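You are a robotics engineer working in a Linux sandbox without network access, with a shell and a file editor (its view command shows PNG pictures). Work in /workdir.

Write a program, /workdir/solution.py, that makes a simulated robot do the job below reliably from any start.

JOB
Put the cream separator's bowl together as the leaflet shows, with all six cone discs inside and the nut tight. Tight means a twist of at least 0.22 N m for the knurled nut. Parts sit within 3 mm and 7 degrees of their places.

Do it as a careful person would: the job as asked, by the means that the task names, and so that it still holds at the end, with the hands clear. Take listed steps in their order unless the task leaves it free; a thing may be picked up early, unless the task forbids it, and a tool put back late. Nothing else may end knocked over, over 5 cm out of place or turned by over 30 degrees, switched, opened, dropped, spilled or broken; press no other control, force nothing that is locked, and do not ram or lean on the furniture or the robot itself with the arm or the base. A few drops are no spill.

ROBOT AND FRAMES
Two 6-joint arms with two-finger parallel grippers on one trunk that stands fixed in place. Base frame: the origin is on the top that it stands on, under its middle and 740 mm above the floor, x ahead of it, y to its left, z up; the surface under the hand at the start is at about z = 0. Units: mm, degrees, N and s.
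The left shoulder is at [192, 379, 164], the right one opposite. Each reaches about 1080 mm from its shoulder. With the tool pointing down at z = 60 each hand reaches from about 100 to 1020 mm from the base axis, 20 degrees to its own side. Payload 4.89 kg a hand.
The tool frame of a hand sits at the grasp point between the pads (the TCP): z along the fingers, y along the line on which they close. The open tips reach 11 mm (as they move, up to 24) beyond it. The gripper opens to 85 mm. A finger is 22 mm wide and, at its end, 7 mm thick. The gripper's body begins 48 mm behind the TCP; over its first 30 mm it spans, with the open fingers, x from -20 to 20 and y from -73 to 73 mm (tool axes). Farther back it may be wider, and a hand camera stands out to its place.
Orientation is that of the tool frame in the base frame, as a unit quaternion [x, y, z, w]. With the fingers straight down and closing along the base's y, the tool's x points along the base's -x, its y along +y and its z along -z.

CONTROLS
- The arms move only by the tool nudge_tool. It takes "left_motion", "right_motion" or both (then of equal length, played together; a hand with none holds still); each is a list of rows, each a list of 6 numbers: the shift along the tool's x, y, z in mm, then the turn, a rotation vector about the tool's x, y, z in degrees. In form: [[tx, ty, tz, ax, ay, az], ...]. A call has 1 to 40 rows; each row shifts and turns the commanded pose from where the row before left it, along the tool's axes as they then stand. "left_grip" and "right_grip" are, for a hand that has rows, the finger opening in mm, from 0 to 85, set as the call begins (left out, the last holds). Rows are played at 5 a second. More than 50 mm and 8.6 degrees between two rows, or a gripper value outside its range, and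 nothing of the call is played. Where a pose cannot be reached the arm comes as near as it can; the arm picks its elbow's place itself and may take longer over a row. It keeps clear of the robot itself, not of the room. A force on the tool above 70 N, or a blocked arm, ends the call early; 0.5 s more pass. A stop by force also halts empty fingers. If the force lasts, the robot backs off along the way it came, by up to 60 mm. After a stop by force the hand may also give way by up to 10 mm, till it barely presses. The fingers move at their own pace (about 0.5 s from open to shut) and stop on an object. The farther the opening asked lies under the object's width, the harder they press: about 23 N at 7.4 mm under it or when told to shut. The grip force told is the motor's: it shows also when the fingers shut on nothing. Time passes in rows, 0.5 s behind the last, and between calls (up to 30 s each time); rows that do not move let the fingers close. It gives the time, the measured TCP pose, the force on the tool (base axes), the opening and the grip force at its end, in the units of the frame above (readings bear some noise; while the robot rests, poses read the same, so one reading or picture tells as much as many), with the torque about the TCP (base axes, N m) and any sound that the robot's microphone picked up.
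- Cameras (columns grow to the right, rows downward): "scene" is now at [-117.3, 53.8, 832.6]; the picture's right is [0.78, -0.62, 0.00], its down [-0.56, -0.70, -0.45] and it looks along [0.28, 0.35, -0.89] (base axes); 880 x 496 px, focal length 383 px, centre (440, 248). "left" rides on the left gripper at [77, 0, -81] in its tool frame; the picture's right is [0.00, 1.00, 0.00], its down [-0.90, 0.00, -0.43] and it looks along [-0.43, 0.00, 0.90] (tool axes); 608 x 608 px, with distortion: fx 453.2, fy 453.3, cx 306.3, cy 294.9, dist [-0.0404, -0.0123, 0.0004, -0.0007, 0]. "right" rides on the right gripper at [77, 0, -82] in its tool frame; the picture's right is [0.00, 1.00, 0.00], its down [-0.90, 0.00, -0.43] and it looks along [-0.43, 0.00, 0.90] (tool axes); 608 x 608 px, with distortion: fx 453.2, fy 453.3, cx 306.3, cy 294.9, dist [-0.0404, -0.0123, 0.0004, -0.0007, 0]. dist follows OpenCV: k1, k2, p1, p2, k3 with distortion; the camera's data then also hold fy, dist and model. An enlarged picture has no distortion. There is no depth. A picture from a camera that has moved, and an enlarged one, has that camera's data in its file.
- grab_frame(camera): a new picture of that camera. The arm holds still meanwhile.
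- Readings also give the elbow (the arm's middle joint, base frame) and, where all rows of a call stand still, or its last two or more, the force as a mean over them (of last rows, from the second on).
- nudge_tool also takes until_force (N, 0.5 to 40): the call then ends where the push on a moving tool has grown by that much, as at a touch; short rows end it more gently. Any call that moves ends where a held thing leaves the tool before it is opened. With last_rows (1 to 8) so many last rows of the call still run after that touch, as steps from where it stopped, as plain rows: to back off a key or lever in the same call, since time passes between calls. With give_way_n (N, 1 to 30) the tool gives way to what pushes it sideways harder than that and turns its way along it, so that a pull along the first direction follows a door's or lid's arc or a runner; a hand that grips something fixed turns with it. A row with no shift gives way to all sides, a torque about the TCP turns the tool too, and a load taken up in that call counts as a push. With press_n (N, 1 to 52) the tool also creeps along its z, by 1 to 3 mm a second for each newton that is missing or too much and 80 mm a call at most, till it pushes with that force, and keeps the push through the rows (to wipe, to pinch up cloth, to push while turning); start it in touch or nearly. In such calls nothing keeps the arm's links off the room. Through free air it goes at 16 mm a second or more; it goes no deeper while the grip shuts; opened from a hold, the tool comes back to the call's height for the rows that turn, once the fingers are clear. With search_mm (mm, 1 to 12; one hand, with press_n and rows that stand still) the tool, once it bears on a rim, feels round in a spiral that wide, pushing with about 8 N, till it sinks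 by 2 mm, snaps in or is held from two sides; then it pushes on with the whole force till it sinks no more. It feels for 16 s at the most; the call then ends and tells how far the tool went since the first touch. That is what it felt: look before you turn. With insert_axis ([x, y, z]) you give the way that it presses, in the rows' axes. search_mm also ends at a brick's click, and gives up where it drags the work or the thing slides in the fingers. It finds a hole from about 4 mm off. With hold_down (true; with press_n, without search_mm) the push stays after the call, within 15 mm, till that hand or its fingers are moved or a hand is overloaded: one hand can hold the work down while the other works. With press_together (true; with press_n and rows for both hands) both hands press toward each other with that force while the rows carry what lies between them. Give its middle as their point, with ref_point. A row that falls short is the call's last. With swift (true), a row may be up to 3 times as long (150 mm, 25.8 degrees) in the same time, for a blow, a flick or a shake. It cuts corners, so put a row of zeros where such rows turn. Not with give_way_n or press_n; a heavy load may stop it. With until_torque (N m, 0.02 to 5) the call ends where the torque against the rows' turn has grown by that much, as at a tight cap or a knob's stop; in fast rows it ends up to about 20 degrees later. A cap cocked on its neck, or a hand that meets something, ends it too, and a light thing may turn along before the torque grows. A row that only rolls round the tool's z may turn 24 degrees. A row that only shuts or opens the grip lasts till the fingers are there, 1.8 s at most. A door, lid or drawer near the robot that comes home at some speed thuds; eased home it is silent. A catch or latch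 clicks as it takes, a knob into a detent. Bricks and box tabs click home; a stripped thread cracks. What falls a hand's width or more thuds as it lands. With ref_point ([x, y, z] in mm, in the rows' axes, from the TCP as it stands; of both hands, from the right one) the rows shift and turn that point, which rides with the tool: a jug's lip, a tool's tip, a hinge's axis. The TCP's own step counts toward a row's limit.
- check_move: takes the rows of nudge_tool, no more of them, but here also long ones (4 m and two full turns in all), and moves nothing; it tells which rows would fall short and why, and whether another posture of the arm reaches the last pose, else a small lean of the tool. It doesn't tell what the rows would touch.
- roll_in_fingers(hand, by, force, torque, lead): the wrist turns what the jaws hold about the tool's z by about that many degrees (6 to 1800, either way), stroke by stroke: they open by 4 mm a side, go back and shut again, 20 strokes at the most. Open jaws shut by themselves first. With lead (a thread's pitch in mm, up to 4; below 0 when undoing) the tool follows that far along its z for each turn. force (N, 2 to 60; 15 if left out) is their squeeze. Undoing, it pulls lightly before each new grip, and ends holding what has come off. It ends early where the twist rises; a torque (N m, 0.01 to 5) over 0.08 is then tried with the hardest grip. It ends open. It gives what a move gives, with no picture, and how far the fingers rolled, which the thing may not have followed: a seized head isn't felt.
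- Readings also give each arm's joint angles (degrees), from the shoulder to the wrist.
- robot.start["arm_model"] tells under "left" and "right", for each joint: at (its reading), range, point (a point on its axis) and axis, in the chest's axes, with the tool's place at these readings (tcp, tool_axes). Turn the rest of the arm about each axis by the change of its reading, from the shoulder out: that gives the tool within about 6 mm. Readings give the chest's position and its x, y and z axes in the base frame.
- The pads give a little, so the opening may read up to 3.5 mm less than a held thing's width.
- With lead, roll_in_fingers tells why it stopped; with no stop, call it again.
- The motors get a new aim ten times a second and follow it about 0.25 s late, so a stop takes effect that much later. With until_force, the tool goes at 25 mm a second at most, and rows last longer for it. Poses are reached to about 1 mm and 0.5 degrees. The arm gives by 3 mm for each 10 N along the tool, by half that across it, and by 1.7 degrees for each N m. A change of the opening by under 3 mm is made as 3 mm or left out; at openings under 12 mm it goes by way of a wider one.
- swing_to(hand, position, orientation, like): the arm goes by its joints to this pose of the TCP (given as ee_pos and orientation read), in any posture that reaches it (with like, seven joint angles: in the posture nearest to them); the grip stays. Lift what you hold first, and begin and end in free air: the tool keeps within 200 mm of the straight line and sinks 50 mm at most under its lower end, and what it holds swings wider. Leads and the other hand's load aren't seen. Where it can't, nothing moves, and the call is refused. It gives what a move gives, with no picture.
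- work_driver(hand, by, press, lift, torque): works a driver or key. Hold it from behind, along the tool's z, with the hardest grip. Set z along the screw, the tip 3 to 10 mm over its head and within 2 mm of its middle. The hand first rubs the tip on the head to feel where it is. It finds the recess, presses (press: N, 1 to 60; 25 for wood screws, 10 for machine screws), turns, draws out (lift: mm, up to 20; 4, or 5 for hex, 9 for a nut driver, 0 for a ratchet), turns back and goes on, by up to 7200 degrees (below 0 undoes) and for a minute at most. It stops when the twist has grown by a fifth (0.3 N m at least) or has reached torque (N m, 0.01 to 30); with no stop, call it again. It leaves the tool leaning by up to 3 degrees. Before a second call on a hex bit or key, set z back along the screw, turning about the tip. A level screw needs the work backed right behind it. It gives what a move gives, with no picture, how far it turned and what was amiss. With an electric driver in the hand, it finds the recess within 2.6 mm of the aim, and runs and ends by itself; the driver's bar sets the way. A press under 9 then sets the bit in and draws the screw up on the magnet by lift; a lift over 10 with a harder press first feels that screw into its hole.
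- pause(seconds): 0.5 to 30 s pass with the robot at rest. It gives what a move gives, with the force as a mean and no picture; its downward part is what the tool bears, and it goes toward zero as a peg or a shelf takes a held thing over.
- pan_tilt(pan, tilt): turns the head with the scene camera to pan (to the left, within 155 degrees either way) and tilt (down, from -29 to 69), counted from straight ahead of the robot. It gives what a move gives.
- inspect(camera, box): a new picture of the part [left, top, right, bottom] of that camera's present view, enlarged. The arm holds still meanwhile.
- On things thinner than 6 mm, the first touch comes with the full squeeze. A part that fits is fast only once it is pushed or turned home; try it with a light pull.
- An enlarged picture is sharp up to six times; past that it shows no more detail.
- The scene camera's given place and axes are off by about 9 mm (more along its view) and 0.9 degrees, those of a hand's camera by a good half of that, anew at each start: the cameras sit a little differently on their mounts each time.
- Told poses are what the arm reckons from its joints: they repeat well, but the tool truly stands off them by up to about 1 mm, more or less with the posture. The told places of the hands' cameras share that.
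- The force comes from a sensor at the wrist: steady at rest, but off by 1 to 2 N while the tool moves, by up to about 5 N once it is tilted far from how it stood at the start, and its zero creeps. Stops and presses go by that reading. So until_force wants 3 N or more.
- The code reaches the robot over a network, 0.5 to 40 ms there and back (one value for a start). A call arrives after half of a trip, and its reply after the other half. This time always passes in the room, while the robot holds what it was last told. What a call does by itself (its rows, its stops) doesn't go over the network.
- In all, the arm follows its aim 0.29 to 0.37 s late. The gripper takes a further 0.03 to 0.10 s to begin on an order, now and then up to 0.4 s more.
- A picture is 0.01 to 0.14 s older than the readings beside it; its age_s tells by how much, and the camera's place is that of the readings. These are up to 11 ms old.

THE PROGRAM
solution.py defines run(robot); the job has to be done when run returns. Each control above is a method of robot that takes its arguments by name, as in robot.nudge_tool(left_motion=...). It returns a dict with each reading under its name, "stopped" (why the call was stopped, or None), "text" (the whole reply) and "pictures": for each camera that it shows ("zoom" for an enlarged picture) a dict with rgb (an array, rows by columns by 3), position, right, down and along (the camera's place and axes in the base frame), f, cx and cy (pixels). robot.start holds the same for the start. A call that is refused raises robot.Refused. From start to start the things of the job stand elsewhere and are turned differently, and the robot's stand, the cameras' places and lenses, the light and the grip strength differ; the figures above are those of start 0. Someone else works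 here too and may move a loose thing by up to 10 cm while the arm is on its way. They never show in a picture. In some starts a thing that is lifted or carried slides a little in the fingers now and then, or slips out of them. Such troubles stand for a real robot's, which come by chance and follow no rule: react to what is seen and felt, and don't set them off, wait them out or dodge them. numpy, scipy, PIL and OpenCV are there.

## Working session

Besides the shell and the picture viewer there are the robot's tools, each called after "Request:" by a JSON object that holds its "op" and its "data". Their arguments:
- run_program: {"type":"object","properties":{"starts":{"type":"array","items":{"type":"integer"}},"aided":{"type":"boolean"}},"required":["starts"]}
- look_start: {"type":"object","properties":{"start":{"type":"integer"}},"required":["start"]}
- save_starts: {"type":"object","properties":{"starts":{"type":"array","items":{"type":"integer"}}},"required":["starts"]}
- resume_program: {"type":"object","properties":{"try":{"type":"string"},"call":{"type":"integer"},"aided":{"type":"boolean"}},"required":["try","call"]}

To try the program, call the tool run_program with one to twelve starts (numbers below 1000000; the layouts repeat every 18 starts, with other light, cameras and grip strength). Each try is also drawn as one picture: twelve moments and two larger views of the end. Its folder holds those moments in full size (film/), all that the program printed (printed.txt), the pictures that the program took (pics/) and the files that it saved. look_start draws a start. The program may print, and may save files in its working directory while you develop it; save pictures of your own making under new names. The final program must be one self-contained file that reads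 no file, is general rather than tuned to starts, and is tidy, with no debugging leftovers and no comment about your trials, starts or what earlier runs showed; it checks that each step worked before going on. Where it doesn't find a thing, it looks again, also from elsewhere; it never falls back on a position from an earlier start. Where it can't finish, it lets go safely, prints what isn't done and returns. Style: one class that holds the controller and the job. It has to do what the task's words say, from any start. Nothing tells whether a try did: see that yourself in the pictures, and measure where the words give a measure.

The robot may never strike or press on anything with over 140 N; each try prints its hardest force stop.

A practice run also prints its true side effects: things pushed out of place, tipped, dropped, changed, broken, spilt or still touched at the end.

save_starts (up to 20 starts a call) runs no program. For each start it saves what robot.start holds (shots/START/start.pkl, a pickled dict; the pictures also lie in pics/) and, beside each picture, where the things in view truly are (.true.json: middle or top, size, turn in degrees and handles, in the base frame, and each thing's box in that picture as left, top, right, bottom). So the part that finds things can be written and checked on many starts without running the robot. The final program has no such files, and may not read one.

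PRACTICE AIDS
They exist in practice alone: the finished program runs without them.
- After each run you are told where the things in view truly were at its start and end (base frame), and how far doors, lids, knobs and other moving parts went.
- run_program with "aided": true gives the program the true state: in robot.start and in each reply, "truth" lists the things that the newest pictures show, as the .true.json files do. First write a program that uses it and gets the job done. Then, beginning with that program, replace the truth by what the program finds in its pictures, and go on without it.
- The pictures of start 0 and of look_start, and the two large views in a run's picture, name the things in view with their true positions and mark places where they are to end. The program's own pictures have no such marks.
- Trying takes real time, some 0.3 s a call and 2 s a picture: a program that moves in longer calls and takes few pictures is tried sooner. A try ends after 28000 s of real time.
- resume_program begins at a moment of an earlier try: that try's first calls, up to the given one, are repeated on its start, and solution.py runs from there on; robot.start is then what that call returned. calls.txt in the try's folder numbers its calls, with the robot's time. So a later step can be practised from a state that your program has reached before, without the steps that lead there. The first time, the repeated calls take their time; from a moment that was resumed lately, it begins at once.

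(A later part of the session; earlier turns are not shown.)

```bash
cd /workdir && sed -n 274,566p src/p4_job.py
```

```text
            if not self.make_way(hand, np.vstack([*swept, goals])):
                path = self.plan(hand, goals[0], shun_other=True) if self.make_way(hand, goals) else None
        if path is None:
            raise RuntimeError(f'no clear way for the {hand} hand')
        self.follow(hand, path, [tool, tool, *then] if then else [tool])

    # ----- looking

    def look(self, hand):
        """A view from a hand's camera. It also corrects the places of the things that are known only roughly."""
        picture = self.call('inspect', camera=hand, box=[0, 0, 608, 608])['pictures']['zoom']
        tool = self.tool(hand)
        view = make_view(picture, tool @ self.mounts.get(hand, CAMERA_MOUNT), tool, self.opening(hand))
        rough = [thing for thing in self.things if thing.score < 1 and in_picture(view, thing.pose[:3, 3], 20)]
        for found in detect(view, {thing.part.name: thing.part for thing in rough}.values())[::-1]:
            for thing in rough:
                if found.part is thing.part and found.score > SURE and apart(found.pose, thing.pose) < 45:
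                    thing.pose, thing.score = found.pose, 1.0 if hand in self.mounts else found.score
        return view

    def look_at(self, hand, pose, turns=range(0, 360, 30)):
        """A hand's view from right above a place, with the tool turned by whichever of the turns suits best."""
        place, yaw = pose[:3, 3], yaw_of(self.aim[hand]) + 180
        options = [[pointing_down(place, yaw + turn, tilt) @ frame(-max(190 - place[2], 135) * UP)]
                   for tilt in (0, -20) for turn in turns]
        ratings = self.rate(hand, options, self.on_hand(hand)) - np.repeat((0, 15), len(turns))
        if not np.isfinite(ratings.max()):
            raise RuntimeError(f'the {hand} hand has no room to look')
        self.travel(hand, *options[ratings.argmax()])
        return self.look(hand)

    def turn_head(self, pan, tilt):
        if not np.allclose(self.reading['head pan, tilt'], (pan, tilt), atol=1):
            self.call('pan_tilt', pan=pan, tilt=tilt)

    def survey(self):
        """Finds the bench's sides and the leaflet."""
        for pan, tilt in HEAD_POSES:
            self.turn_head(pan, tilt)
            self.head_views.append(make_view(self.call('grab_frame', camera='scene')['pictures']['scene']))
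        centres, radii = self.spheres(*HANDS)
        robot = np.vstack([centres, MAST[:-1, :3]]), np.r_[radii, MAST[:-1, 3]]
        self.sides = find_sides(self.head_views, *robot)
        self.leaflet = find_leaflet(self.head_views, *robot)[0]

    def all_of(self, part):
        return [thing for thing in self.things if thing.part is part]

    def forget(self, thing):
        self.things = [other for other in self.things if other is not thing]
        self.fixtures += stand_under(thing.part, thing.pose)

    @property
    def bowl(self):
        return next(iter(self.all_of(BOWLS[self.placed])), None)

    def count_placed(self, count):
        self.bowl.part, self.placed = BOWLS[count], count

    def expected(self, part):
        """How many of a part should stand on the bench."""
        parts = [BOWLS[self.placed]] + [part for part, _ in STEPS[self.placed:]]
        return sum(other is part for other in parts) - bool(self.load and self.load.part is part)

    def missing(self):
        return [part for part in (BOWLS[self.placed], *PARTS[1:]) if len(self.all_of(part)) < self.expected(part)]

    def hidden(self, eye, points, hands):
        """Which points the leaflet, the robot's body or these arms hide from an eye."""
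        rays = points[:, None] + (eye - points)[:, None] * np.linspace(0, 0.6, 30)[:, None]
        hidden = (gap_to_leaflet(rays, self.leaflet) < 0).any(axis=1)
        if hands:
            centres, radii = self.spheres(*hands)
            columns = [(x, y, top - 50, radius) for hand in HANDS for x, y, radius, top in COLUMN[hand]]
            body = np.vstack([MAST[:-4], columns, np.c_[centres, radii]])
            hidden |= behind_spheres(eye, points, body[:, :3], body[:, 3])
        return hidden

    def take_note(self, view):
        """Adds the parts that a picture shows to those known, keeping the best matches of each kind."""
        shapes = [part for part in (BOWLS[self.placed], *PARTS[1:]) if self.expected(part)]
        seen = [thing for thing in detect(view, shapes) if thing.score > SURE
                and not self.hidden(view.pose[:3, 3], thing.pose[None, :3, 3], ())[0]]
        candidates, self.things = sorted(self.things + seen, key=lambda thing: -thing.score), []
        for thing in candidates:
            free = all(apart(thing.pose, other.pose) > 0.75 * (thing.part.radius + other.part.radius)
                       for other in self.things)
            if free and len(self.all_of(thing.part)) < self.expected(thing.part):
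                self.things.append(thing)

    def search(self):
        """Looks with the head, and then with the hands, until every part is accounted for."""
        cells = grid(np.arange(-150, 760, 25), np.arange(-520, 720, 25), [25])
        cells = cells[self.on_bench(cells, -150) & (gap_to_leaflet(cells, self.leaflet) > 0)]
        cells = cells[gap_to_cylinders(cells, MAST_FOOT + COLUMN['left'] + COLUMN['right']) > 0]
        unseen = {'head': np.ones(len(cells)), 'hand': np.ones(len(cells))}
        looks = {'head': 0, 'hand': 0}
        while self.missing():
            if looks['hand'] > 8:
                raise RuntimeError(f'the {self.missing()[0].name} is nowhere to be seen')
            places = [thing.pose[:3, 3] for thing in self.things] or [(250, 0, 0)]
            middle = np.mean(places, axis=0) if self.lost_at is None else self.lost_at[:3, 3] * [1, 1, 0]
            likely = np.exp(-np.linalg.norm(cells - middle, axis=1) / (220 if self.lost_at is None else 60))
            likely *= gap_to_cylinders(cells - 25 * UP, [c for t in self.things for c in cylinders_round(t.part, t.pose)]) > 8
            gain, head, box, shown = self.best_tile(cells, likely * unseen['head'])
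            if gain > 0.12 * likely @ unseen['hand'] and looks['head'] < 9 + 3 * looks['hand']:
                self.turn_head(*head)
                view, eye = make_view(self.call('inspect', camera='scene', box=box)['pictures']['zoom']), 'head'
            else:
                (view, shown), eye = self.look_from_elsewhere(cells, likely * unseen['hand']), 'hand'
            looks[eye] += 1
            unseen['head'][shown] *= 0.01
            unseen['hand'][shown] *= 0.03
            self.take_note(view)
        self.lost_at = None

    def best_tile(self, cells, weights):
        """The part of the head's view that shows the most weight: gain, head pose, box and the cells shown."""
        tiles = []
        for head, view in zip(HEAD_POSES, self.head_views):
            clear = ~self.hidden(view.pose[:3, 3], cells, HANDS)
            corners = grid(*(np.linspace(0, room, 1 + int(room / 20)).round() for room in view.size - TILE))
            within = project(view, cells) - corners[:, None]
            shown = np.all((within > 26) & (within < TILE - 26), axis=2) & clear
            best = (shown @ weights).argmax()
            box = np.r_[corners[best], corners[best] + TILE].astype(int).tolist()
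            tiles.append((shown[best] @ weights, head, box, shown[best]))
        return max(tiles, key=lambda tile: tile[0])

    def look_from_elsewhere(self, cells, weights):
        """Takes a hand's camera to where it sees the most weight, and gives its view and the cells shown.
        While the tall spindle's place is unknown, the arm whose shoulder may sweep over it stays still."""
        hands = sorted(HANDS, key=lambda hand: weights @ (np.linalg.norm(cells - SHOULDER[hand], axis=1) < 300))
        options = []
        for hand in hands if self.bowl else hands[:1]:
            stations = self.clear_stations(hand)
            stations[:, 5] = self.random.uniform(-160, 160, len(stations))
            stations = stations[self.gaps(hand, stations, self.on_hand(hand)).min(axis=1) > 0]
            if not self.bowl:
                centres, radii = arm_spheres(hand, stations, self.on_hand(hand))
                stations = stations[(gap_to_spheres(centres, *self.spheres(OTHER[hand])) - radii).min(axis=1) > 40]
            for joints, tool in zip(stations, linkage(hand, stations).tool):
                camera = tool @ CAMERA_MOUNT
                x, y, depth = apply(inverse(camera), cells).T
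                shown = (abs(x) < 0.5 * depth) & (y > -0.5 * depth) & (y < 0.25 * depth) & (depth < 520)
                shown[shown] = ~self.hidden(camera[:3, 3], cells[shown], [OTHER[hand]])
                way = np.linalg.norm((joints - self.joints(hand)) * JOINT_LEVER)
                options.append((shown @ weights / (1500 + way), hand, tool, shown))
        _, hand, tool, shown = max(options, key=lambda option: option[0])
        self.travel(hand, tool)
        return self.look(hand), shown

    def locate(self, view, thing):
        """Corrects a thing's pose from a hand's view of it, and forgets it if it isn't there."""
        part, others = thing.part, [other for other in self.things if other is not thing]
        guesses = [found.pose for found in detect(view, [part])[:12] if apart(found.pose, thing.pose) < 130
                   and all(apart(found.pose, other.pose) > 40 for other in others)]
        for guess in guesses[:3] + [thing.pose]:
            pose = fit(view, part, guess, (3, 3, 6, 10, 10), pivot=part.height / 2 * UP)[0]
            rest = min(part.rests, key=lambda height: abs(height - pose[2, 3]))
            if lean_of(pose) < 4 and abs(pose[2, 3] - rest) < 3:
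                pose = fit(view, part, upright((*pose[:2, 3], rest), yaw_of(pose)), (1, 1, 0, 0, 0))[0]
            if likeness(view, part, pose) > SURE:
                thing.pose, thing.score = pose, 2.0
                return
        self.forget(thing)
        self.lost_at = thing.pose
        raise RuntimeError(f'the {part.name} is no longer where it was seen')

    def best_tour(self, hand, things):
        """The one of these things that a hand can best look at from three sides, and its poses for that."""
        stances = ((-90, 170, 57), (-90, 260, 0), (0, 260, 57), (0, 170, 0), (90, 170, 57), (90, 260, 0))
        targets = [(thing, yaw) for thing in things for yaw in range(0, 360, 30)]
        options = [[pointing_down(thing.pose[:3, 3] + ahead * heading(yaw + turn) + height * UP, yaw + turn)
                    for turn, height, ahead in stances] for thing, yaw in targets]
        ratings = self.rate(hand, options, self.on_hand(hand))
        if not np.isfinite(ratings.max()):
            raise RuntimeError(f'the {hand} hand has no room to calibrate its camera')
        return targets[ratings.argmax()][0], options[ratings.argmax()]

    def calibrate(self, hand):
        """Finds how a hand's camera really sits, from six views of one part."""
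        thing = self.best_tour(hand, [thing for thing in self.things if thing.pose[2, 3] < 9])[0]
        self.locate(self.look_at(hand, thing.pose), thing)
        tools = self.best_tour(hand, [thing])[1]
        views, poses = [], []
        for index, tool in enumerate(tools):
            self.travel(hand, tool, tools[index + 1:])
            views.append(self.look(hand))
            self.locate(views[-1], thing)
            poses.append(thing.pose)
        mount = CAMERA_MOUNT
        for _ in range(2):
            sightings = []
            for index, view in enumerate(views):
                place = apply(view.tool @ mount @ inverse(view.pose), poses[index][:3, 3])
                view.pose = view.tool @ mount
                poses[index] = fit(view, thing.part, upright(place, yaw_of(poses[index])), (2, 2, 7, 0, 0))[0]
                sightings.append(apply(inverse(view.pose), poses[index][:3, 3]))
            mount, place, error = solve_mount([view.tool for view in views], np.array(sightings))
        thing.pose = upright((*place[:2], 0), yaw_of(thing.pose))
        if error > 0.7:
            raise RuntimeError(f'the views of the {thing.part.name} do not agree')
        self.mounts[hand] = mount

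    # ----- taking and setting down

    def best_grip(self, hand, thing):
        """A hand's best grip on a thing: its rating, and the tool's poses to look, over it, on it and lifted."""
        part, level = thing.part, upright(thing.pose[:3, 3], yaw_of(thing.pose))
        grips = [(yaw, tilt) for tilt in part.tilts for yaw in range(0, 360, 10)]
        grasps = np.array([thing.pose @ grip_on(part, yaw, tilt) for yaw, tilt in grips])
        if abs(level[2, 3] - part.rests[0]) > 3:
            grasps[:, 2, 3] += [max(level[2, 3] - 0.5 - lowest_tip(grasp, part.width), 0) for grasp in grasps]
        options = [[grasp @ frame(-max(100, (grasp[2, 3] - 150) / grasp[2, 2]) * UP),
                    raised(grasp, part.height - part.hold[2] + 35), grasp, raised(grasp, CARRY - level[2, 3])]
                   for grasp in grasps]
        ratings = self.rate(hand, options, hand_spheres(part.width + 14), level)
        ratings -= [(tilt < 0) * (100 - tilt) + (part is CARRIER) * abs(wrap(yaw - 30, 60)) for yaw, tilt in grips]
        ratings += 3 * (part is RING) * (grasps[:, 2, 3] - grasps[:, 2, 3].max())
        return ratings.max(), options[ratings.argmax()]

    def way_to_take(self, hand, thing):
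        rating, way = self.best_grip(hand, thing)
        if not np.isfinite(rating):
            raise RuntimeError(f'the {hand} hand cannot get at the {thing.part.name}')
        return way

    def way_onto(self, part, grip, site, foot):
        """The tool's poses that put a part, held by a grip, onto the spindle: to look, above it and lowered."""
        above = raised(site, CARRY) @ grip
        lowered = raised(above, max(foot - CARRY, (BOSS_LIMIT if part is RING else PALM_LIMIT) - above[2, 3]))
        return [frame((STAND_OFF + tilt_of(above)) * unit(-above[:3, 0] * [1, 1, 0])) @ above, above, lowered]

    def access(self, hand, site):
        """The share of all sides from which a hand could put a disc on a bowl at this site."""
        options = [self.way_onto(DISC, grip_on(DISC, yaw, 0), site, 0) for yaw in range(0, 360, 20)]
        return np.isfinite(self.rate(hand, options, hand_spheres(76), site)).mean()

    def serving_hands(self):
        return [hand for hand in HANDS if self.access(hand, self.bowl.pose) > 0.3]

    def hand_for(self, things, hands):
        """Of these hands and things, the pair that suits best, or None."""
        pairs = [(self.best_grip(hand, thing)[0] + 25 * (hand == self.hand) + 25 * (hand in self.mounts), hand, thing)
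                 for hand in hands for thing in things]
        pairs = [pair for pair in pairs if np.isfinite(pair[0])]
        return max(pairs, key=lambda pair: pair[0])[1:] if pairs else None

    def take(self, hand, thing):
        """Picks a thing up."""
        part, self.hand = thing.part, hand
        self.grip[hand] = part.width + 14.0
        if hand not in self.mounts:
            self.calibrate(hand)
        look, over, grasp, lifted = self.way_to_take(hand, thing)
        for _ in range(3):
            self.travel(hand, look, [over, grasp, lifted])
            self.locate(self.look(hand), thing)
            look, over, grasp, lifted = self.way_to_take(hand, thing)
            if apart(self.tool(hand), look) < 40:
                break
        self.travel(hand, look, [over, grasp, lifted], then=[over])
        short = self.lower(hand, grasp)
        if short > 4.5:
            raise RuntimeError(f'the fingers met something {short:.0f} mm above their hold on the {part.name}')
        self.set_fingers(hand, 0)
        if abs(self.opening(hand) - part.width) > 4:
            raise RuntimeError(f'the fingers shut on {self.opening(hand):.0f} mm, not on the {part.name}')
        self.load = Record(part=part, pose=inverse(self.tool(hand)) @ thing.pose)
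        self.forget(thing)
        self.move(hand, *[raised(self.aim[hand], rise) for rise in (5, 12, 22, 40)], lifted)

    def let_go(self, hand):
        """Opens the fingers just clear of the load and draws the hand up."""
        part, self.load = self.load.part, None
        self.set_fingers(hand, part.width + (6 if part is RING else 12))
        self.draw_up(hand)

    def draw_up(self, hand):
        rise = 190 - self.aim[hand][2, 3]
        if self.load and hand == self.hand:
            rise = max(rise, CARRY - (self.aim[hand] @ self.load.pose)[2, 3])
        self.move(hand, raised(self.aim[hand], max(rise, 0)))

    def free_sites(self, part, near):
        """Places on the bare bench with room for a part and the fingers, the nearest first."""
        places = grid(np.arange(60, 460, 20), np.arange(-260, 460, 20), [0])
        room = np.minimum(gap_to_cylinders(places, self.cylinders()), gap_to_leaflet(places, self.leaflet) - 30)
        if self.lost_at is not None:
            room[np.linalg.norm(places - self.lost_at[:3, 3] * [1, 1, 0], axis=1) < 150] = 0
        places = places[self.on_bench(places, 110) & (room > part.radius + 20)]
        return [upright(place) for place in places[np.argsort(np.linalg.norm(places - near[:3, 3], axis=1))]]
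```

```bash
cd /workdir && cat src/p1_geo.py src/p3_arm.py
```

```text
"""Puts a cream separator's bowl together with two arms: ring, carrier, six discs, top disc, hood and nut.

The parts are found by fitting their edges to the pictures. Each one is measured again in the fingers, set on the
spindle under a force guard and checked in its seat. Moves are planned round the room with a model of both arms.
Units are mm, degrees and N; poses are 4x4 matrices in the base frame.
"""
from contextlib import suppress
from itertools import chain
from types import SimpleNamespace as Record

import cv2
import numpy as np
from scipy.optimize import least_squares
from scipy.sparse.csgraph import dijkstra
from scipy.spatial.distance import cdist
from scipy.spatial.transform import Rotation

# ------------------------------------------------------------------------------------------------------ geometry

UP = np.array([0.0, 0.0, 1.0])


def frame(position=(0, 0, 0), turn=(0, 0, 0)):
    """A pose from a position and a rotation vector."""
    pose = np.eye(4)
    pose[:3, :3] = Rotation.from_rotvec(turn, degrees=True).as_matrix()
    pose[:3, 3] = position
    return pose


def upright(position, yaw=0.0):
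    return frame(position, (0, 0, yaw))


def raised(pose, height):
    return frame(height * UP) @ pose


def apply(pose, points):
    return points @ pose[:3, :3].T + pose[:3, 3]


def inverse(pose):
    return np.linalg.inv(pose)


def turn_of(pose):
    return Rotation.from_matrix(pose[:3, :3]).as_rotvec(degrees=True)


def yaw_of(pose):
    return np.degrees(np.arctan2(pose[1, 0], pose[0, 0]))


def lean_of(pose):
    return np.degrees(np.arccos(np.clip(pose[2, 2], -1, 1)))


def apart(first, second):
    """The level distance between two poses."""
    return np.linalg.norm(first[:2, 3] - second[:2, 3])


def heading(degrees):
    """Level unit vectors for these azimuths."""
    angle = np.radians(degrees)
    return np.stack([np.cos(angle), np.sin(angle), 0 * angle], axis=-1)


def unit(vectors):
    return vectors / (np.linalg.norm(vectors, axis=-1, keepdims=True) + 1e-12)


def wrap(angle, period=360.0):
    return (angle + period / 2) % period - period / 2


def grid(*axes):
    """Every combination of the values along the axes, one to a row."""
    return np.stack(np.meshgrid(*axes, indexing='ij'), axis=-1).reshape(-1, len(axes)).astype(float)


# ------------------------------------------------------------------------------------------------------ the arms

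HANDS = ('right', 'left')
SIDE = {'right': 1.0, 'left': -1.0}
OTHER = {'right': 'left', 'left': 'right'}
SHOULDER = {hand: np.array([60.0, -420.0 * SIDE[hand], 164.0]) for hand in HANDS}
UPPER_ARM, FOREARM, WRIST_OFFSET, WRIST_LINK, HAND_LENGTH = 425.0, 392.0, 134.0, 100.0, 242.0
JOINT_LOW = np.array([-166.0, -90.0, 14.0, -60.0, 30.0, -168.0])
JOINT_HIGH = np.array([166.0, 105.0, 158.0, 265.0, 150.0, 168.0])
JOINT_LEVER = np.array([9.0, 9.0, 7.0, 4.0, 4.0, 1.5])   # about how many mm the hand goes for a degree
CAMERA_MOUNT = frame((77, 0, -81.4), (0, -25.5, 0)) @ frame(turn=(0, 0, 90))

# What the robot keeps its arms off: standing cylinders (x, y, radius, top), and spheres up the head's mast.
MAST_FOOT = [(0, 0, 60, 45), (0, 0, 42, 125)]
MAST = np.vstack([np.linspace((0, 0, 110, 24), (-160, 0, 800, 22), 28), [(-140, 0, 830, 90)]])
COLUMN = {hand: [(*SHOULDER[hand][:2], radius, top) for radius, top in ((106, 60), (81, 200), (62, 235))]
          for hand in HANDS}

# Where the groups begin in the list of an arm's spheres.
FOREARM_FROM, WRIST_FROM, HAND_FROM, FINGERS_FROM = 16, 24, 38, 42


def pointing_down(position, yaw, tilt=0.0):
    """A tool pose whose camera looks toward the azimuth yaw; tilt leans the camera over the fingertips."""
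    return upright(position, yaw) @ frame(turn=(0, 180 + tilt, 0))


def solve_mount(tools, sightings):
    """A camera's pose on its hand, from where it saw one point of the bench top at each of the tool's poses.
    Also gives that point and the mean error."""
    def errors(unknown):
        mount = CAMERA_MOUNT @ frame(unknown[:3], unknown[3:6])
        misses = np.array([apply(inverse(tool @ mount), unknown[6:]) for tool in tools]) - sightings
        return misses - 0.6 * unit(sightings) * (misses * unit(sightings)).sum(axis=1, keepdims=True)

    prior = np.r_[np.full(3, 0.05), np.full(3, 0.5), 0, 0, 3.0]
    guess = np.r_[np.zeros(6), apply(tools[0] @ CAMERA_MOUNT, sightings[0])]
    unknown = least_squares(lambda unknown: np.r_[errors(unknown).ravel(), prior * unknown], guess).x
    return CAMERA_MOUNT @ frame(unknown[:3], unknown[3:6]), unknown[6:], np.linalg.norm(errors(unknown), axis=1).mean()


def grip_on(part, yaw, tilt):
    """The tool's pose in the frame of a part that it holds."""
    across, back = part.pad
    return upright((0, 0, 0), yaw) @ pointing_down(part.hold, 0, tilt) @ frame((-across, 0, back - tip_reach(part.width)))


def tilt_of(tool):
    """How far a tool leans its camera over the fingertips."""
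    return np.degrees(np.arcsin(tool[2, 0]))


def lowest_tip(tool, opening):
    """The height of the fingertips' lowest corner."""
    return apply(tool, grid([-11, 11], [0], [tip_reach(opening)]))[:, 2].min()


def linkage(hand, joints):
    """The joints' places and axes and the tool's poses, for rows of six joint angles."""
    swing, lift, bend, pitch, roll, spin = np.radians(np.atleast_2d(joints)).T[:, :, None]
    out = heading(np.degrees(SIDE[hand] * swing[:, 0]))
    inward = SIDE[hand] * np.cross(UP, out)
    elbow = SHOULDER[hand] + UPPER_ARM * (np.sin(lift) * out + np.cos(lift) * UP)
    wrist = elbow + FOREARM * (np.sin(lift + bend) * out + np.cos(lift + bend) * UP)
    droop = lift + bend - pitch
    link = np.cos(droop) * out - np.sin(droop) * UP
    z = np.cos(roll) * inward - np.sin(roll) * (np.sin(droop) * out + np.cos(droop) * UP)
    x = -np.cos(spin) * link - SIDE[hand] * np.sin(spin) * np.cross(z, link)
    knuckle = wrist + WRIST_OFFSET * inward + WRIST_LINK * link
    tool = np.tile(np.eye(4), (len(out), 1, 1))
    tool[:, :3] = np.stack([x, np.cross(z, x), z, knuckle + HAND_LENGTH * z], axis=-1)
    return Record(inward=inward, elbow=elbow, wrist=wrist, link=link, knuckle=knuckle, tool=tool,
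                  reach=((knuckle - SHOULDER[hand]) * out).sum(axis=1))


def joints_for(hand, tool):
    """The elbow-up joint angles that reach a tool pose, or NaNs."""
    x, y, z, position = tool[:3].T
    knuckle = position - HAND_LENGTH * z - SHOULDER[hand]
    with np.errstate(invalid='ignore'):
        swing = SIDE[hand] * np.arctan2(knuckle[1], knuckle[0]) - np.arcsin(WRIST_OFFSET / np.hypot(*knuckle[:2]))
        out = heading(np.degrees(SIDE[hand] * swing))
        inward = SIDE[hand] * np.cross(UP, out)
        link = unit(SIDE[hand] * np.cross(z, inward))
        wrist = knuckle - WRIST_LINK * link
        ahead, above = wrist @ out, wrist[2]
        bend = np.arccos((ahead ** 2 + above ** 2 - UPPER_ARM ** 2 - FOREARM ** 2) / (2 * UPPER_ARM * FOREARM))
        lift = np.arctan2(ahead, above) - np.arctan2(FOREARM * np.sin(bend), UPPER_ARM + FOREARM * np.cos(bend))
        pitch = lift + bend - np.arctan2(-link[2], link @ out)
        spin = SIDE[hand] * np.arctan2(y @ link, -x @ link)
        return np.degrees([wrap(swing, 2 * np.pi), lift, bend, pitch, np.arccos(z @ inward), spin])


def within_limits(joints):
    return np.all((joints > JOINT_LOW) & (joints < JOINT_HIGH), axis=-1)


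def postures_between(start, end, stride=14.0):
    """Joint angles along the straight way between two postures, about a stride of the hand apart."""
    return np.linspace(start, end, 2 + int(np.linalg.norm((end - start) * JOINT_LEVER) / stride))


def stations_of(hand):
    """Postures to travel by and to wait in: with the hand down in front of the robot, or drawn up over its column."""
    places = np.random.default_rng(0).uniform((-50, -420, 170), (700, 700, 400), (700, 3))
    down = [joints_for(hand, pointing_down(place, 0)) for place in places if np.hypot(*place[:2]) < 720]
    drawn_up = [(swing, lift, bend, lift + bend, 90, 0) for swing in range(-160, 161, 16)
                for lift, bend in ((-12, 30), (-30, 90))]
    stations = np.vstack([down, drawn_up]) * [1, 1, 1, 1, 1, 0]
    return stations[within_limits(stations) & (stations[:, 1] > -35)]


def hand_spheres(opening, load=()):
    """Spheres (x, y, z, radius) in the tool frame: camera and side box, then palm, fingers and the load's."""
    half, tip = opening / 2, tip_reach(opening)
    fingers = [(x, side * y, z, radius) for side in (-1, 1) for x, y, z, radius in (
        (-6, half + 3, tip - 5, 7), (6, half + 3, tip - 5, 7), (0, half + 7, tip - 22, 14),
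        (0, half + 10, tip - 44, 19), (0, 30 + half / 2, -66, 23))]
    return np.array([(80, 0, -92, 27), (52, 0, -104, 18), (-39, 0, -80, 23), (-39, 0, -105, 23), (0, 0, -76, 32),
                     *fingers, *load], float)


def arm_spheres(hand, joints, on_hand):
    """Centres (a row of them for each row of joint angles) and radii of spheres that enclose an arm with room."""
    arm = linkage(hand, joints)
    shoulder, inward, z = SHOULDER[hand], arm.inward, arm.tool[:, :3, 2]
    outer_wrist = arm.wrist + WRIST_OFFSET * inward
    links = [(shoulder + 110 * inward, shoulder + 160 * inward, 2, 68),
             (shoulder + 138 * inward, arm.elbow + 138 * inward, 10, 62),
             (arm.elbow + 160 * inward, arm.elbow + 10 * inward, 4, 70),
             (0.9 * arm.elbow + 0.1 * arm.wrist + 7 * inward, arm.wrist + 7 * inward, 8, 54),
             (arm.wrist - 25 * inward, outer_wrist, 5, 52),
             (outer_wrist - 25 * arm.link, arm.knuckle, 4, 52),
             (arm.knuckle - 25 * z, arm.knuckle + 135 * z, 5, 48)]
    centres = [np.linspace(start, end, count, axis=1) for start, end, count, _ in links]
    centres.append(on_hand[:, :3] @ arm.tool[:, :3, :3].transpose(0, 2, 1) + arm.tool[:, None, :3, 3])
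    radii = [np.full(count, radius) for _, _, count, radius in links] + [on_hand[:, 3]]
    return np.concatenate(centres, axis=1), np.concatenate(radii)


def gap_to_spheres(centres, others, radii):
    return (cdist(centres.reshape(-1, 3), others) - radii).min(axis=1).reshape(centres.shape[:-1])


def gap_to_cylinders(centres, cylinders):
    cylinders = np.array(cylinders, float).reshape(-1, 4)
    flat = centres.reshape(-1, 3)
    beside, above = cdist(flat[:, :2], cylinders[:, :2]) - cylinders[:, 2], flat[:, 2:] - cylinders[:, 3]
    gaps = np.hypot(beside.clip(0), above.clip(0)) + np.maximum(beside, above).clip(None, 0)
    return gaps.min(axis=1, initial=1e3).reshape(centres.shape[:-1])


def gap_to_itself(centres, radii):
    """For each sphere of the wrist and hand, the gap to the links that it can fold against."""
    gaps = np.full(centres.shape[:2], 1e3)
    for first, links in ((WRIST_FROM + 9, slice(0, FOREARM_FROM - 4)), (HAND_FROM, slice(0, WRIST_FROM))):
        between = np.linalg.norm(centres[:, first:, None] - centres[:, None, links], axis=3) - radii[links] - 24
        gaps[:, first:] = between.min(axis=2)
    return gaps


def gap_to_wall(centres, side):
    """The gap to a wall, to the shelf that it may carry and, for wrist and hand, to that shelf's brackets."""
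    out, height = side.offset - centres @ side.normal, centres[..., 2]
    brackets = 0.57 * out - 0.82 * (height - 540)
    brackets[:, :WRIST_FROM] = 1e3
    return np.minimum(out - 45, np.maximum(out - 260, np.minimum(705 - height, brackets)))


def rows_between(start, end, twist):
    """Rows for nudge_tool that take the tool along the straight line between two poses."""
    change = inverse(start) @ end
    turn = turn_of(change)
    count = int(np.ceil(max(np.linalg.norm(change[:3, 3]) / 47, np.linalg.norm(turn) / twist, 1e-3)))
    return [[*(frame(turn=-turn * index / count)[:3, :3] @ change[:3, 3] / count).tolist(), *(turn / count).tolist()]
            for index in range(count)]
```

```bash
cd /workdir && cat src/p2_vision.py src/p2b_room.py
```

```text
# ----------------------------------------------------------------------------------------------------- the parts

CELL = 0.25   # grain of the parts' cross sections


def turned_part(name, colour, section, rims, face, limbs=(), hexagons=(), tilts=(0, -15, -25), rests=(0,), **grip):
    """A part with its cross section (radius, height), of whose corners the rims show as circles and the limbs as
    outlines up to the next corner. Hexagons are (apothem, height); face is a circle that shows the colour."""
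    solid = np.zeros((int(110 / CELL), int(45 / CELL)), np.uint8)
    cv2.fillPoly(solid, [np.round(np.array(section) / CELL).astype(np.int32)], 1)
    radius, height = np.max(section, axis=0)
    bulk = [(np.nonzero(solid[int(low / CELL):])[1].max() * CELL, low + height / 4) for low in height * np.arange(4) / 4]
    return Record(name=name, colour=colour, face=face, hexagons=hexagons, radius=radius, height=height, bulk=bulk,
                  rims=[section[i] for i in rims], limbs=[(section[i], section[i + 1]) for i in limbs],
                  solid=cv2.erode(solid, np.ones((3, 3), np.uint8)), tilts=tilts, rests=rests, **grip)


# Handling: the part's point `hold` is taken by the pads' point `pad` (across the finger, back from its tip), where it
# is `width` thick, with the tool at one of the `tilts`. `rests` are the heights at which it may wait on the bench.
BASE = turned_part(
    'base', 'steel', [(0, 0), (43, 0), (43, 13.8), (33.5, 14), (33.5, 19), (31.3, 24), (5.8, 24), (5.8, 101.5),
                      (5, 103), (0, 103)], rims=[2, 3, 5, 8], limbs=[6], face=(20, 24),
    hold=(0, 0, 60), pad=(0, 12), width=12)
RING = turned_part(
    'sealing ring', 'red', [(34.1, 0), (42, 0), (42, 4.4), (41.4, 5), (34.1, 5)], rims=[0, 2, 4], face=(38, 5),
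    hold=(0, 38, 2.0), pad=(-7.8, 3.2), width=8, tilts=(45,), rests=(14, 0))
CARRIER = turned_part(
    'disc carrier', 'brass', [(6.5, 0), (29, 0), (29, 1.4), (14.8, 17), (9.4, 17), (9.4, 45), (7.8, 49), (6.5, 49)],
    rims=[2, 3, 7], limbs=[2], hexagons=[(7.8, 49), (9.5, 17)], face=(22, 9.2),
    hold=(0, 0, 34.5), pad=(0, 12), width=19)
DISC = turned_part(
    'cone disc', 'steel', [(28, 0), (31, 0), (31, 2), (16, 19.1), (9.9, 19.1), (9.9, 16), (15, 16)],
    rims=[2, 3], limbs=[2], hexagons=[(9.9, 19.1)], face=(23.5, 10.6),
    hold=(0, 0, 1), pad=(0, 4), width=62, rests=(27, 12, 0))
TOP_DISC = turned_part(
    'top disc', 'blue', [(28, 0), (31, 0), (31, 2), (16, 19.2), (15, 19.2), (15, 32.5), (14.5, 33), (11.7, 33),
                         (11.7, 16)], rims=[2, 5, 7], limbs=[2, 4], face=(23.5, 10.6),
    hold=(0, 0, 27), pad=(0, 6), width=30)
HOOD = turned_part(
    'hood', 'steel', [(35, 0), (42, 0), (42, 3.1), (37.8, 3.1), (37.8, 36), (20.4, 56), (20.4, 71), (19.5, 72),
                      (6.7, 72), (6.7, 67), (18, 56), (35, 35)], rims=[2, 4, 5, 6, 8], limbs=[3, 4, 5], face=(13, 72),
    hold=(0, 0, 64.5), pad=(0, 7.5), width=41)
NUT = turned_part(
    'nut', 'brass', [(6.3, 0), (17, 0.5), (17.3, 13.5), (16.4, 15), (6.3, 15)], rims=[1, 3, 4], face=(11, 15),
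    hold=(0, 0, 9), pad=(0, 6), width=34)
PARTS = (BASE, RING, CARRIER, DISC, TOP_DISC, HOOD, NUT)

# The leaflet's steps: each part with the height of its foot in the finished bowl.
STEPS = [(RING, 14.0), (CARRIER, 24.0), *((DISC, 26.0 + 3.8 * index) for index in range(6)), (TOP_DISC, 49.0),
         (HOOD, 19.0), (NUT, 91.0)]
LEAFLET = Record(half_width=210.0, half_depth=97.0, height=265.0)


def tip_reach(opening):
    """How far the fingertips stand out beyond the TCP at this opening."""
    return np.sqrt(57.0 ** 2 - (opening / 2 - 5) ** 2) - 32


def bowl_after(count):
    """The base with the parts of the first steps on it, as one part."""
    bowl = Record(**vars(BASE))
    for part, foot in STEPS[:count]:
        bowl.rims = bowl.rims + [(r, z + foot) for r, z in part.rims]
        bowl.limbs = bowl.limbs + [((r0, z0 + foot), (r1, z1 + foot)) for (r0, z0), (r1, z1) in part.limbs]
        bowl.bulk = bowl.bulk + [(r, top + foot) for r, top in part.bulk]
        bowl.solid = bowl.solid | np.roll(part.solid, round(foot / CELL), axis=0)
        bowl.hold = (0, 0, np.clip(foot + part.height + 14, bowl.hold[2], 100))
        if part is RING or part is HOOD:
            bowl.colour, bowl.face = part.colour, (part.face[0], part.face[1] + foot)
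    return bowl


BOWLS = [bowl_after(count) for count in range(len(STEPS) + 1)]


def guide_of(bowl, part):
    """The bowl with only the edges of what guides a part on: the carrier's hexagon for a disc, else the spindle."""
    if part is DISC:
        return Record(**{**vars(bowl), 'rims': [(6.5, 73)], 'limbs': [], 'hexagons': [(7.8, 73), (9.5, 69)]})
    return Record(**{**vars(bowl), 'rims': BASE.rims[-1:], 'limbs': BASE.limbs})


def cylinders_round(part, pose):
    """Standing cylinders (x, y, radius, top) that enclose a part."""
    return [(*pose[:2, 3], radius, pose[2, 3] + top) for radius, top in part.bulk]


def stand_under(part, pose):
    """Standing cylinders that enclose the board, and for a disc the peg, on which a part waits."""
    x, y, height = pose[:3, 3]
    if part.rests[0] == 0 or abs(height - part.rests[0]) > 3:
        return []
    return [(x, y, 62, 13), (x, y, 14, 47)] if part is DISC else [(x, y, 62, 13)]


def spheres_round(part, pose):
    """Spheres (x, y, z, radius) round the foot of a part."""
    centres = apply(pose, (part.radius - 6) * heading(np.arange(0, 360, 45)) + 8 * UP)
    return np.c_[centres, np.full(8, 12.0)]


def gap_to_leaflet(points, pose):
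    across, depth, height = np.moveaxis(abs(apply(inverse(pose), points)), -1, 0)
    slope = np.arctan2(LEAFLET.half_depth, LEAFLET.height)
    face = (depth - LEAFLET.half_depth) * np.cos(slope) + height * np.sin(slope)
    return np.max([across - LEAFLET.half_width, face, height - LEAFLET.height], axis=0)


# -------------------------------------------------------------------------------------------------------- vision

def make_view(picture, pose=None, tool=None, opening=None):
    """A picture with its camera's pose and, for a hand's camera, with that hand's pose and opening."""
    if pose is None:
        pose = np.eye(4)
        pose[:3] = np.c_[picture['right'], picture['down'], picture['along'], picture['position']]
    image = picture['rgb'].astype(np.float32)
    image *= 90 / max(np.median(image), 40)
    return Record(image=image, smooth=cv2.GaussianBlur(image, (0, 0), 0.8), size=np.array(image.shape[1::-1]),
                  pose=pose, f=picture['f'], centre=np.array([picture['cx'], picture['cy']]) - 0.5,
                  tool=tool, opening=opening, fields={})


def project(view, points):
    local = (points - view.pose[:3, 3]) @ view.pose[:3, :3]
    return local[..., :2] / np.maximum(local[..., 2:], 1e-3) * view.f + view.centre


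def pixels_per_mm(view, point):
    return view.f / max((point - view.pose[:3, 3]) @ view.pose[:3, 2], 1.0)


def in_picture(view, points, border=4):
    pixels = project(view, points)
    return np.all((pixels > border) & (pixels < view.size - 1 - border), axis=-1)


def pick(view, layer, points):
    """The values of a picture-sized layer where the points show."""
    pixels = np.rint(project(view, points).clip(0, view.size - 1)).astype(int)
    return layer[pixels[..., 1], pixels[..., 0]]


def behind_spheres(eye, points, centres, radii):
    """Which points the spheres hide from the eye."""
    along = unit(points - eye) @ (centres - eye).T
    crossed = ((centres - eye) ** 2).sum(axis=1) - along ** 2 < radii ** 2
    return (crossed & (along > 0) & (along < np.linalg.norm(points - eye, axis=1)[:, None])).any(axis=1)


def in_sight(view, points, solids):
    """Which points the camera sees past the solids (pairs of part and pose) and past its own fingers."""
    eye = view.pose[:3, 3]
    seen = in_picture(view, points)
    rays = points[:, None] + unit(eye - points)[:, None] * np.arange(1.0, 130, 0.8)[:, None]
    for part, pose in solids:
        local = apply(inverse(pose), rays)
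        column = (np.hypot(local[..., 0], local[..., 1]) / CELL + 0.5).astype(int)
        row = np.floor(local[..., 2] / CELL + 0.5).astype(int)
        rows, columns = part.solid.shape
        seen &= ~((row > 0) & part.solid[row.clip(0, rows - 1), column.clip(0, columns - 1)]).any(axis=1)
    if view.tool is not None:
        depths = np.minimum(np.arange(60.0, 150, 2), np.linalg.norm(points - eye, axis=1)[:, None])
        x, y, z = np.moveaxis(apply(inverse(view.tool), eye + unit(points - eye)[:, None] * depths[..., None]), -1, 0)
        out, back = abs(y) - view.opening / 2, tip_reach(view.opening) - z
        seen &= ~((abs(x) < 13) & (back > -2) & (out > -1) & (out < 10 + 0.6 * back)).any(axis=1)
    return seen


def outline(part, eye, spacing):
    """Points and tangents along a part's edges as seen from the eye, all in the part's own frame."""
    points, tangents = [], []
    for radius, height in part.rims:
        angles = np.linspace(0, 360, int(12 + 22 * np.sqrt(radius) / spacing), endpoint=False)
        points.append(radius * heading(angles) + height * UP)
        tangents.append(heading(angles + 90))
    for apothem, height in part.hexagons:
        angles, along = grid(np.arange(0, 360, 60), np.linspace(-0.45, 0.45, 2 + int(8 / spacing))).T
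        points.append(apothem * (heading(angles) + along[:, None] * heading(angles + 90)) + height * UP)
        tangents.append(heading(angles + 90))
    for (r0, z0), (r1, z1) in part.limbs:
        cosine = (r0 + (r1 - r0) / (z1 - z0) * (eye[2] - z0)) / (np.hypot(*eye[:2]) + 1e-9)
        if abs(cosine) < 0.9:
            for side in heading(np.degrees(np.arctan2(eye[1], eye[0]) + np.arccos(cosine) * np.array([-1, 1]))):
                low, high = r0 * side + z0 * UP, r1 * side + z1 * UP
                shares = np.linspace(0.15, 0.85, 2 + int((z1 - z0) / spacing / 3))[:, None]
                points.append(low + shares * (high - low))
                tangents.append(0 * shares + unit(high - low))
    return np.vstack(points), np.vstack(tangents)


def edges_in_sight(view, part, pose, others=(), spacing=1.5):
    """The visible edge points of a part, in its own frame, with their normals in the picture."""
    points, tangents = outline(part, apply(inverse(pose), view.pose[:3, 3]), spacing)
    seen = in_sight(view, apply(pose, points), [(part, pose), *others])
    points, tangents = points[seen], tangents[seen]
    along = unit(project(view, apply(pose, points + 0.1 * tangents)) - project(view, apply(pose, points)))
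    return points, along[:, ::-1] * [1, -1]


def edge_field(view, blur):
    """Per pixel, the direction of the colour edge as a doubled angle, of length near 1 where it is distinct."""
    blur = max(1, round(blur))
    if blur not in view.fields:
        image = cv2.GaussianBlur(view.image, (0, 0), max(0.6, blur / 3))
        gx, gy = cv2.Scharr(image, -1, 1, 0) / 32, cv2.Scharr(image, -1, 0, 1) / 32
        xx, yy, xy = (cv2.GaussianBlur(g.sum(axis=2), (0, 0), blur) for g in (gx * gx, gy * gy, gx * gy))
        view.fields[blur] = (xx - yy + 2j * xy) / (xx + yy + 6.0 / blur)
    return view.fields[blur]


def match(view, part, typical, poses, tolerance, others=()):
    """How well a part's edges, chosen for a typical pose, lie on edges of the picture at each of the poses."""
    points, normals = edges_in_sight(view, part, typical, others, spacing=max(1.5, 2 * tolerance))
    field = edge_field(view, tolerance * pixels_per_mm(view, typical[:3, 3]))
    found = pick(view, field, points @ poses[:, :3, :3].transpose(0, 2, 1) + poses[:, None, :3, 3])
    return (found * (normals[:, 0] - 1j * normals[:, 1]) ** 2).real.sum(axis=1) / max(len(points), 1)


def nearest_edges(view, pixels, normals, reach):
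    """For each pixel, the offset along its normal to the likeliest edge, and that edge's contrast."""
    offsets = np.arange(-np.ceil(reach) - 2, np.ceil(reach) + 2.1, 0.5)
    samples = (pixels[:, None] + normals[:, None] * offsets[:, None]).astype(np.float32)
    profile = cv2.remap(view.smooth, samples, None, cv2.INTER_LINEAR, borderMode=cv2.BORDER_REPLICATE)
    slope = np.linalg.norm(profile[:, 4:] - profile[:, :-4], axis=2) / 2
    before, here, after = slope[:, :-2], slope[:, 1:-1], slope[:, 2:]
    peaks = np.where((here >= before) & (here > after), here, 0)
    best = (np.sqrt(peaks.clip(0, 25)) * np.exp(-0.7 * (offsets[3:-3] / reach) ** 2)).argmax(axis=1)
    before, here, after, contrast = (values[np.arange(len(best)), best] for values in (before, here, after, peaks))
    shift = 0.25 * (before - after) / np.minimum(before - 2 * here + after, -1e-6)
    return offsets[3:-3][best] + shift.clip(-0.5, 0.5), contrast


def refine(view, part, pose, free, others=(), reaches=(2.0, 1.2, 0.7, 0.45, 0.45)):
    """Fits the free ones of a part's three shifts and three turns to the edges; gives its pose and the share met."""
    ways = np.eye(6)[list(free)]
    nudges = [frame(0.01 * way[:3], 0.01 * way[3:]) for way in ways]
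    for reach in reaches:
        if reach >= min(1.0, reaches[0]):
            points, normals = edges_in_sight(view, part, pose, others)
        if len(points) < 25:
            return pose, 0.0
        scale = pixels_per_mm(view, pose[:3, 3])
        pixels = project(view, apply(pose, points))
        offsets, contrast = nearest_edges(view, pixels, normals, max(1.5, reach * scale))
        slopes = np.stack([((project(view, apply(pose @ nudge, points)) - pixels) * normals).sum(axis=1) / 0.01
                           for nudge in nudges], axis=1)
        step = np.zeros(len(ways))
        for _ in range(4):
            weights = contrast / (contrast + 4) / (1 + ((offsets - slopes @ step) / max(0.6, 0.4 * reach * scale)) ** 2)
            step = np.linalg.solve(slopes.T * weights @ slopes + 0.02 * scale ** 2 * np.eye(len(ways)),
                                   slopes.T * weights @ offsets)
        pose = pose @ frame(step @ ways[:, :3], step @ ways[:, 3:])
    met = (abs(offsets - slopes @ step) < max(0.7, 0.25 * scale)) & (contrast > 2.0)
    return pose, float(met.mean())


def fit(view, part, guess, spread, others=(), pivot=(0, 0, 0)):
    """The part's best pose within spread (three shifts, two turns about the pivot) of a guess, and its support."""
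    free = list(np.flatnonzero(spread))
    draws = np.random.default_rng(0).uniform(-1, 1, (3000, 5)) * spread
    draws[0] = 0
    changes = np.tile(np.eye(4), (len(draws), 1, 1))
    changes[:, :3, :3] = Rotation.from_rotvec(np.c_[draws[:, 3:], np.zeros(len(draws))], degrees=True).as_matrix()
    changes[:, :3, 3] = draws[:, :3] + pivot - changes[:, :3, :3] @ np.array(pivot, float)
    poses = guess @ changes
    scores = match(view, part, guess, poses, 1.2, others)
    fits = [refine(view, part, pose, free, others) for pose in (guess, *poses[np.argsort(-scores)[:2]])]
    pose, support = max(fits, key=lambda result: result[1])
    if part.hexagons:
        spun = [pose @ upright((0, 0, 0), yaw) for yaw in range(-30, 30, 3)]
        pose = max(spun, key=lambda trial: match(view, part, trial, trial[None], 0.3, others)[0])
        pose, support = refine(view, part, pose, free + [5], others, reaches=(0.8, 0.5, 0.4, 0.4))
    return pose, support


def colour_of(view, part, pose):
    """The name of the colour that a part's face would have at this pose."""
    points = apply(pose, part.face[0] * heading(np.arange(0, 360, 15)) + part.face[1] * UP)
    seen = points[in_sight(view, points, [(part, pose)])]
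    red, green, blue = np.median(pick(view, view.smooth, seen), axis=0) if len(seen) else np.zeros(3)
    if blue > 1.35 * red:
        return 'blue'
    if red > 1.9 * green:
        return 'red'
    return 'brass' if red > 1.6 * blue else 'steel'


def likeness(view, part, pose, others=()):
    return match(view, part, pose, pose[None], 0.6, others)[0]


def detect(view, parts):
    """The parts that may stand upright in a picture, best first, as records of part, pose and score."""
    eye, found = view.pose[:3, 3], []
    for part in parts:
        extent = np.vstack([part.radius * heading(np.arange(0, 360, 45)), part.height * UP])
        for height in part.rests:
            reach = (eye[2] - height) / max(-view.pose[2, 2], 0.3)
            step = max(2.0, 3.0 * view.f / reach)
            columns, rows = np.arange(0, view.size[0], step), np.arange(0, view.size[1], step)
            rays = np.c_[(grid(columns, rows) - view.centre) / view.f, np.ones(len(columns) * len(rows))]
            rays = rays @ view.pose[:3, :3].T
            poses = np.tile(np.eye(4), (len(rays), 1, 1))
            poses[:, :3, 3] = eye + rays * (height - eye[2]) / np.minimum(rays[:, 2:], -0.3)
            typical = poses[len(columns) // 2 * len(rows) + len(rows) // 2]
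            scores = match(view, part, typical, poses, 2.0).reshape(len(columns), len(rows))
            peaks = np.flatnonzero((scores == cv2.dilate(scores, np.ones((11, 11)))) & (scores > 0.35))
            for pose in poses[peaks[np.argsort(-scores.flat[peaks])[:10]]]:
                if in_picture(view, apply(pose, extent)).all() and colour_of(view, part, pose) == part.colour:
                    pose = refine(view, part, pose, (0, 1), reaches=(3.0, 2.0, 1.0, 0.7))[0]
                    doubt = 0.0 if height == part.rests[0] else 0.06
                    found.append(Record(part=part, pose=pose, score=likeness(view, part, pose) - doubt))
    return sorted(found, key=lambda thing: -thing.score)


def bench_masks(view, cells, centres, radii):
    """Which ground cells show bare bench top and which show something else; those behind the spheres are neither."""
    shown = in_picture(view, cells)
    shown[shown] = ~behind_spheres(view.pose[:3, 3], cells[shown], centres, radii)
    colours = pick(view, view.smooth, cells)
    bench = np.median(colours[shown & (cells[:, 0] > 0) & (np.linalg.norm(cells, axis=1) < 330)], axis=0)
    ratio = np.log((colours + 5) / (bench + 5))
    bare = (abs(ratio.mean(axis=1)) < 0.45) & (np.ptp(ratio, axis=1) < 0.2)
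    return shown & bare, shown & ~bare


def find_sides(views, centres, radii):
    """The bench's four sides, from wide pictures: each one's outward normal, its offset and whether it is a wall."""
    step = 8.0
    axis = np.arange(-900, 1400, step)
    cells = grid(axis, axis, [0])
    bare, other = np.any([bench_masks(view, cells, centres, radii) for view in views], axis=0).reshape(2, len(axis), -1)
    top = cv2.morphologyEx(bare.astype(np.uint8), cv2.MORPH_OPEN, np.ones((7, 7), np.uint8))
    labels = cv2.connectedComponents(top)[1].ravel()
    top = (labels == np.bincount(labels[(labels > 0) & (np.linalg.norm(cells, axis=1) < 400)]).argmax())
    rim = cells[top & (cv2.dilate((other & ~bare).astype(np.uint8), np.ones((3, 3), np.uint8)).ravel() > 0)]

    def straightness(azimuth):
        return sum((np.histogram(rim @ normal, np.arange(-2000, 2000, 12.0))[0] ** 2.0).sum()
                   for normal in heading(azimuth + np.array([0, 90])))

    sides = []
    for normal in heading(max(np.arange(0, 90, 0.5), key=straightness) + np.arange(0, 360, 90)):
        offsets = np.arange(*np.percentile(cells[top] @ normal, [90, 100]), 4.0)
        counts = (abs(rim @ normal - offsets[:, None]) < 10).sum(axis=1)
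        offset, robot = offsets[counts.argmax()] + step / 2, max(normal @ place for place in SHOULDER.values())
        sides.append(Record(normal=normal, offset=max(offset, robot + 70),
                            wall=counts.max() >= 30 and offset > robot + 165))
    return sides


def find_leaflet(views, centres, radii):
    """The pose of the standing leaflet, a bright sheet with bare bench along its foot, and how well it fits."""
    across, rise = grid(np.linspace(-0.93, 0.93, 9), [0.06, 0.25, 0.5, 0.75, 0.94]).T
    beside, low = grid([-1.08, 1.08], [0.03, 0.12, 0.22, 0.32]).T
    across, rise = np.r_[across, beside, np.linspace(-0.95, 0.95, 10)], np.r_[rise, low, np.full(10, -0.05)]
    marks = np.c_[across * LEAFLET.half_width, (rise - 1) * LEAFLET.half_depth, rise * LEAFLET.height]
    paper = (abs(across) < 1) & (rise > 0)
    layers = []
    for view in views:
        rays = np.c_[(grid(*map(np.arange, view.size)) - view.centre) / view.f, np.ones(view.size.prod())]
        hidden = behind_spheres(np.zeros(3), 5000 * rays[::4], apply(inverse(view.pose), centres), radii).repeat(4)
        brightness = np.log(cv2.medianBlur(view.smooth.min(axis=2), 5) + 5)
        bench = np.median(pick(view, brightness, grid(np.arange(80, 400, 20), np.arange(-100, 250, 20), [0])))
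        layers.append((2 * (brightness - bench - 0.6)).clip(-1, 1) * ~hidden.reshape(view.size).T)

    def scores(trials):
        facing = heading(trials[:, 2])[:, None]
        points = marks[:, :1] * facing + marks[:, 1:2] * np.cross(UP, facing) + marks[:, 2:] * UP
        points[..., :2] += trials[:, None, :2]
        values = np.mean([pick(view, layer, points) * in_picture(view, points) for view, layer in zip(views, layers)], 0)
        return (values[:, paper].mean(axis=1) - values[:, ~paper].mean(axis=1)) / 2

    trials = grid(np.arange(0, 900, 16), np.arange(-500, 700, 16), np.arange(-30, 31, 5))
    trials[:, 2] += np.degrees(np.arctan2(trials[:, 1], trials[:, 0]))
    trials = np.vstack([trials - [0, 0, turn] for turn in (90, 150)])
    best = trials[np.concatenate([scores(some) for some in np.array_split(trials, 20)]).argmax()]
    trials = best + grid(np.arange(-20, 21, 4), np.arange(-20, 21, 4), np.arange(-6, 7))
    values = scores(trials)
    x, y, yaw = trials[values > values.max() - 0.01].mean(axis=0)
    return upright((x, y, 0), yaw), values.max()
```

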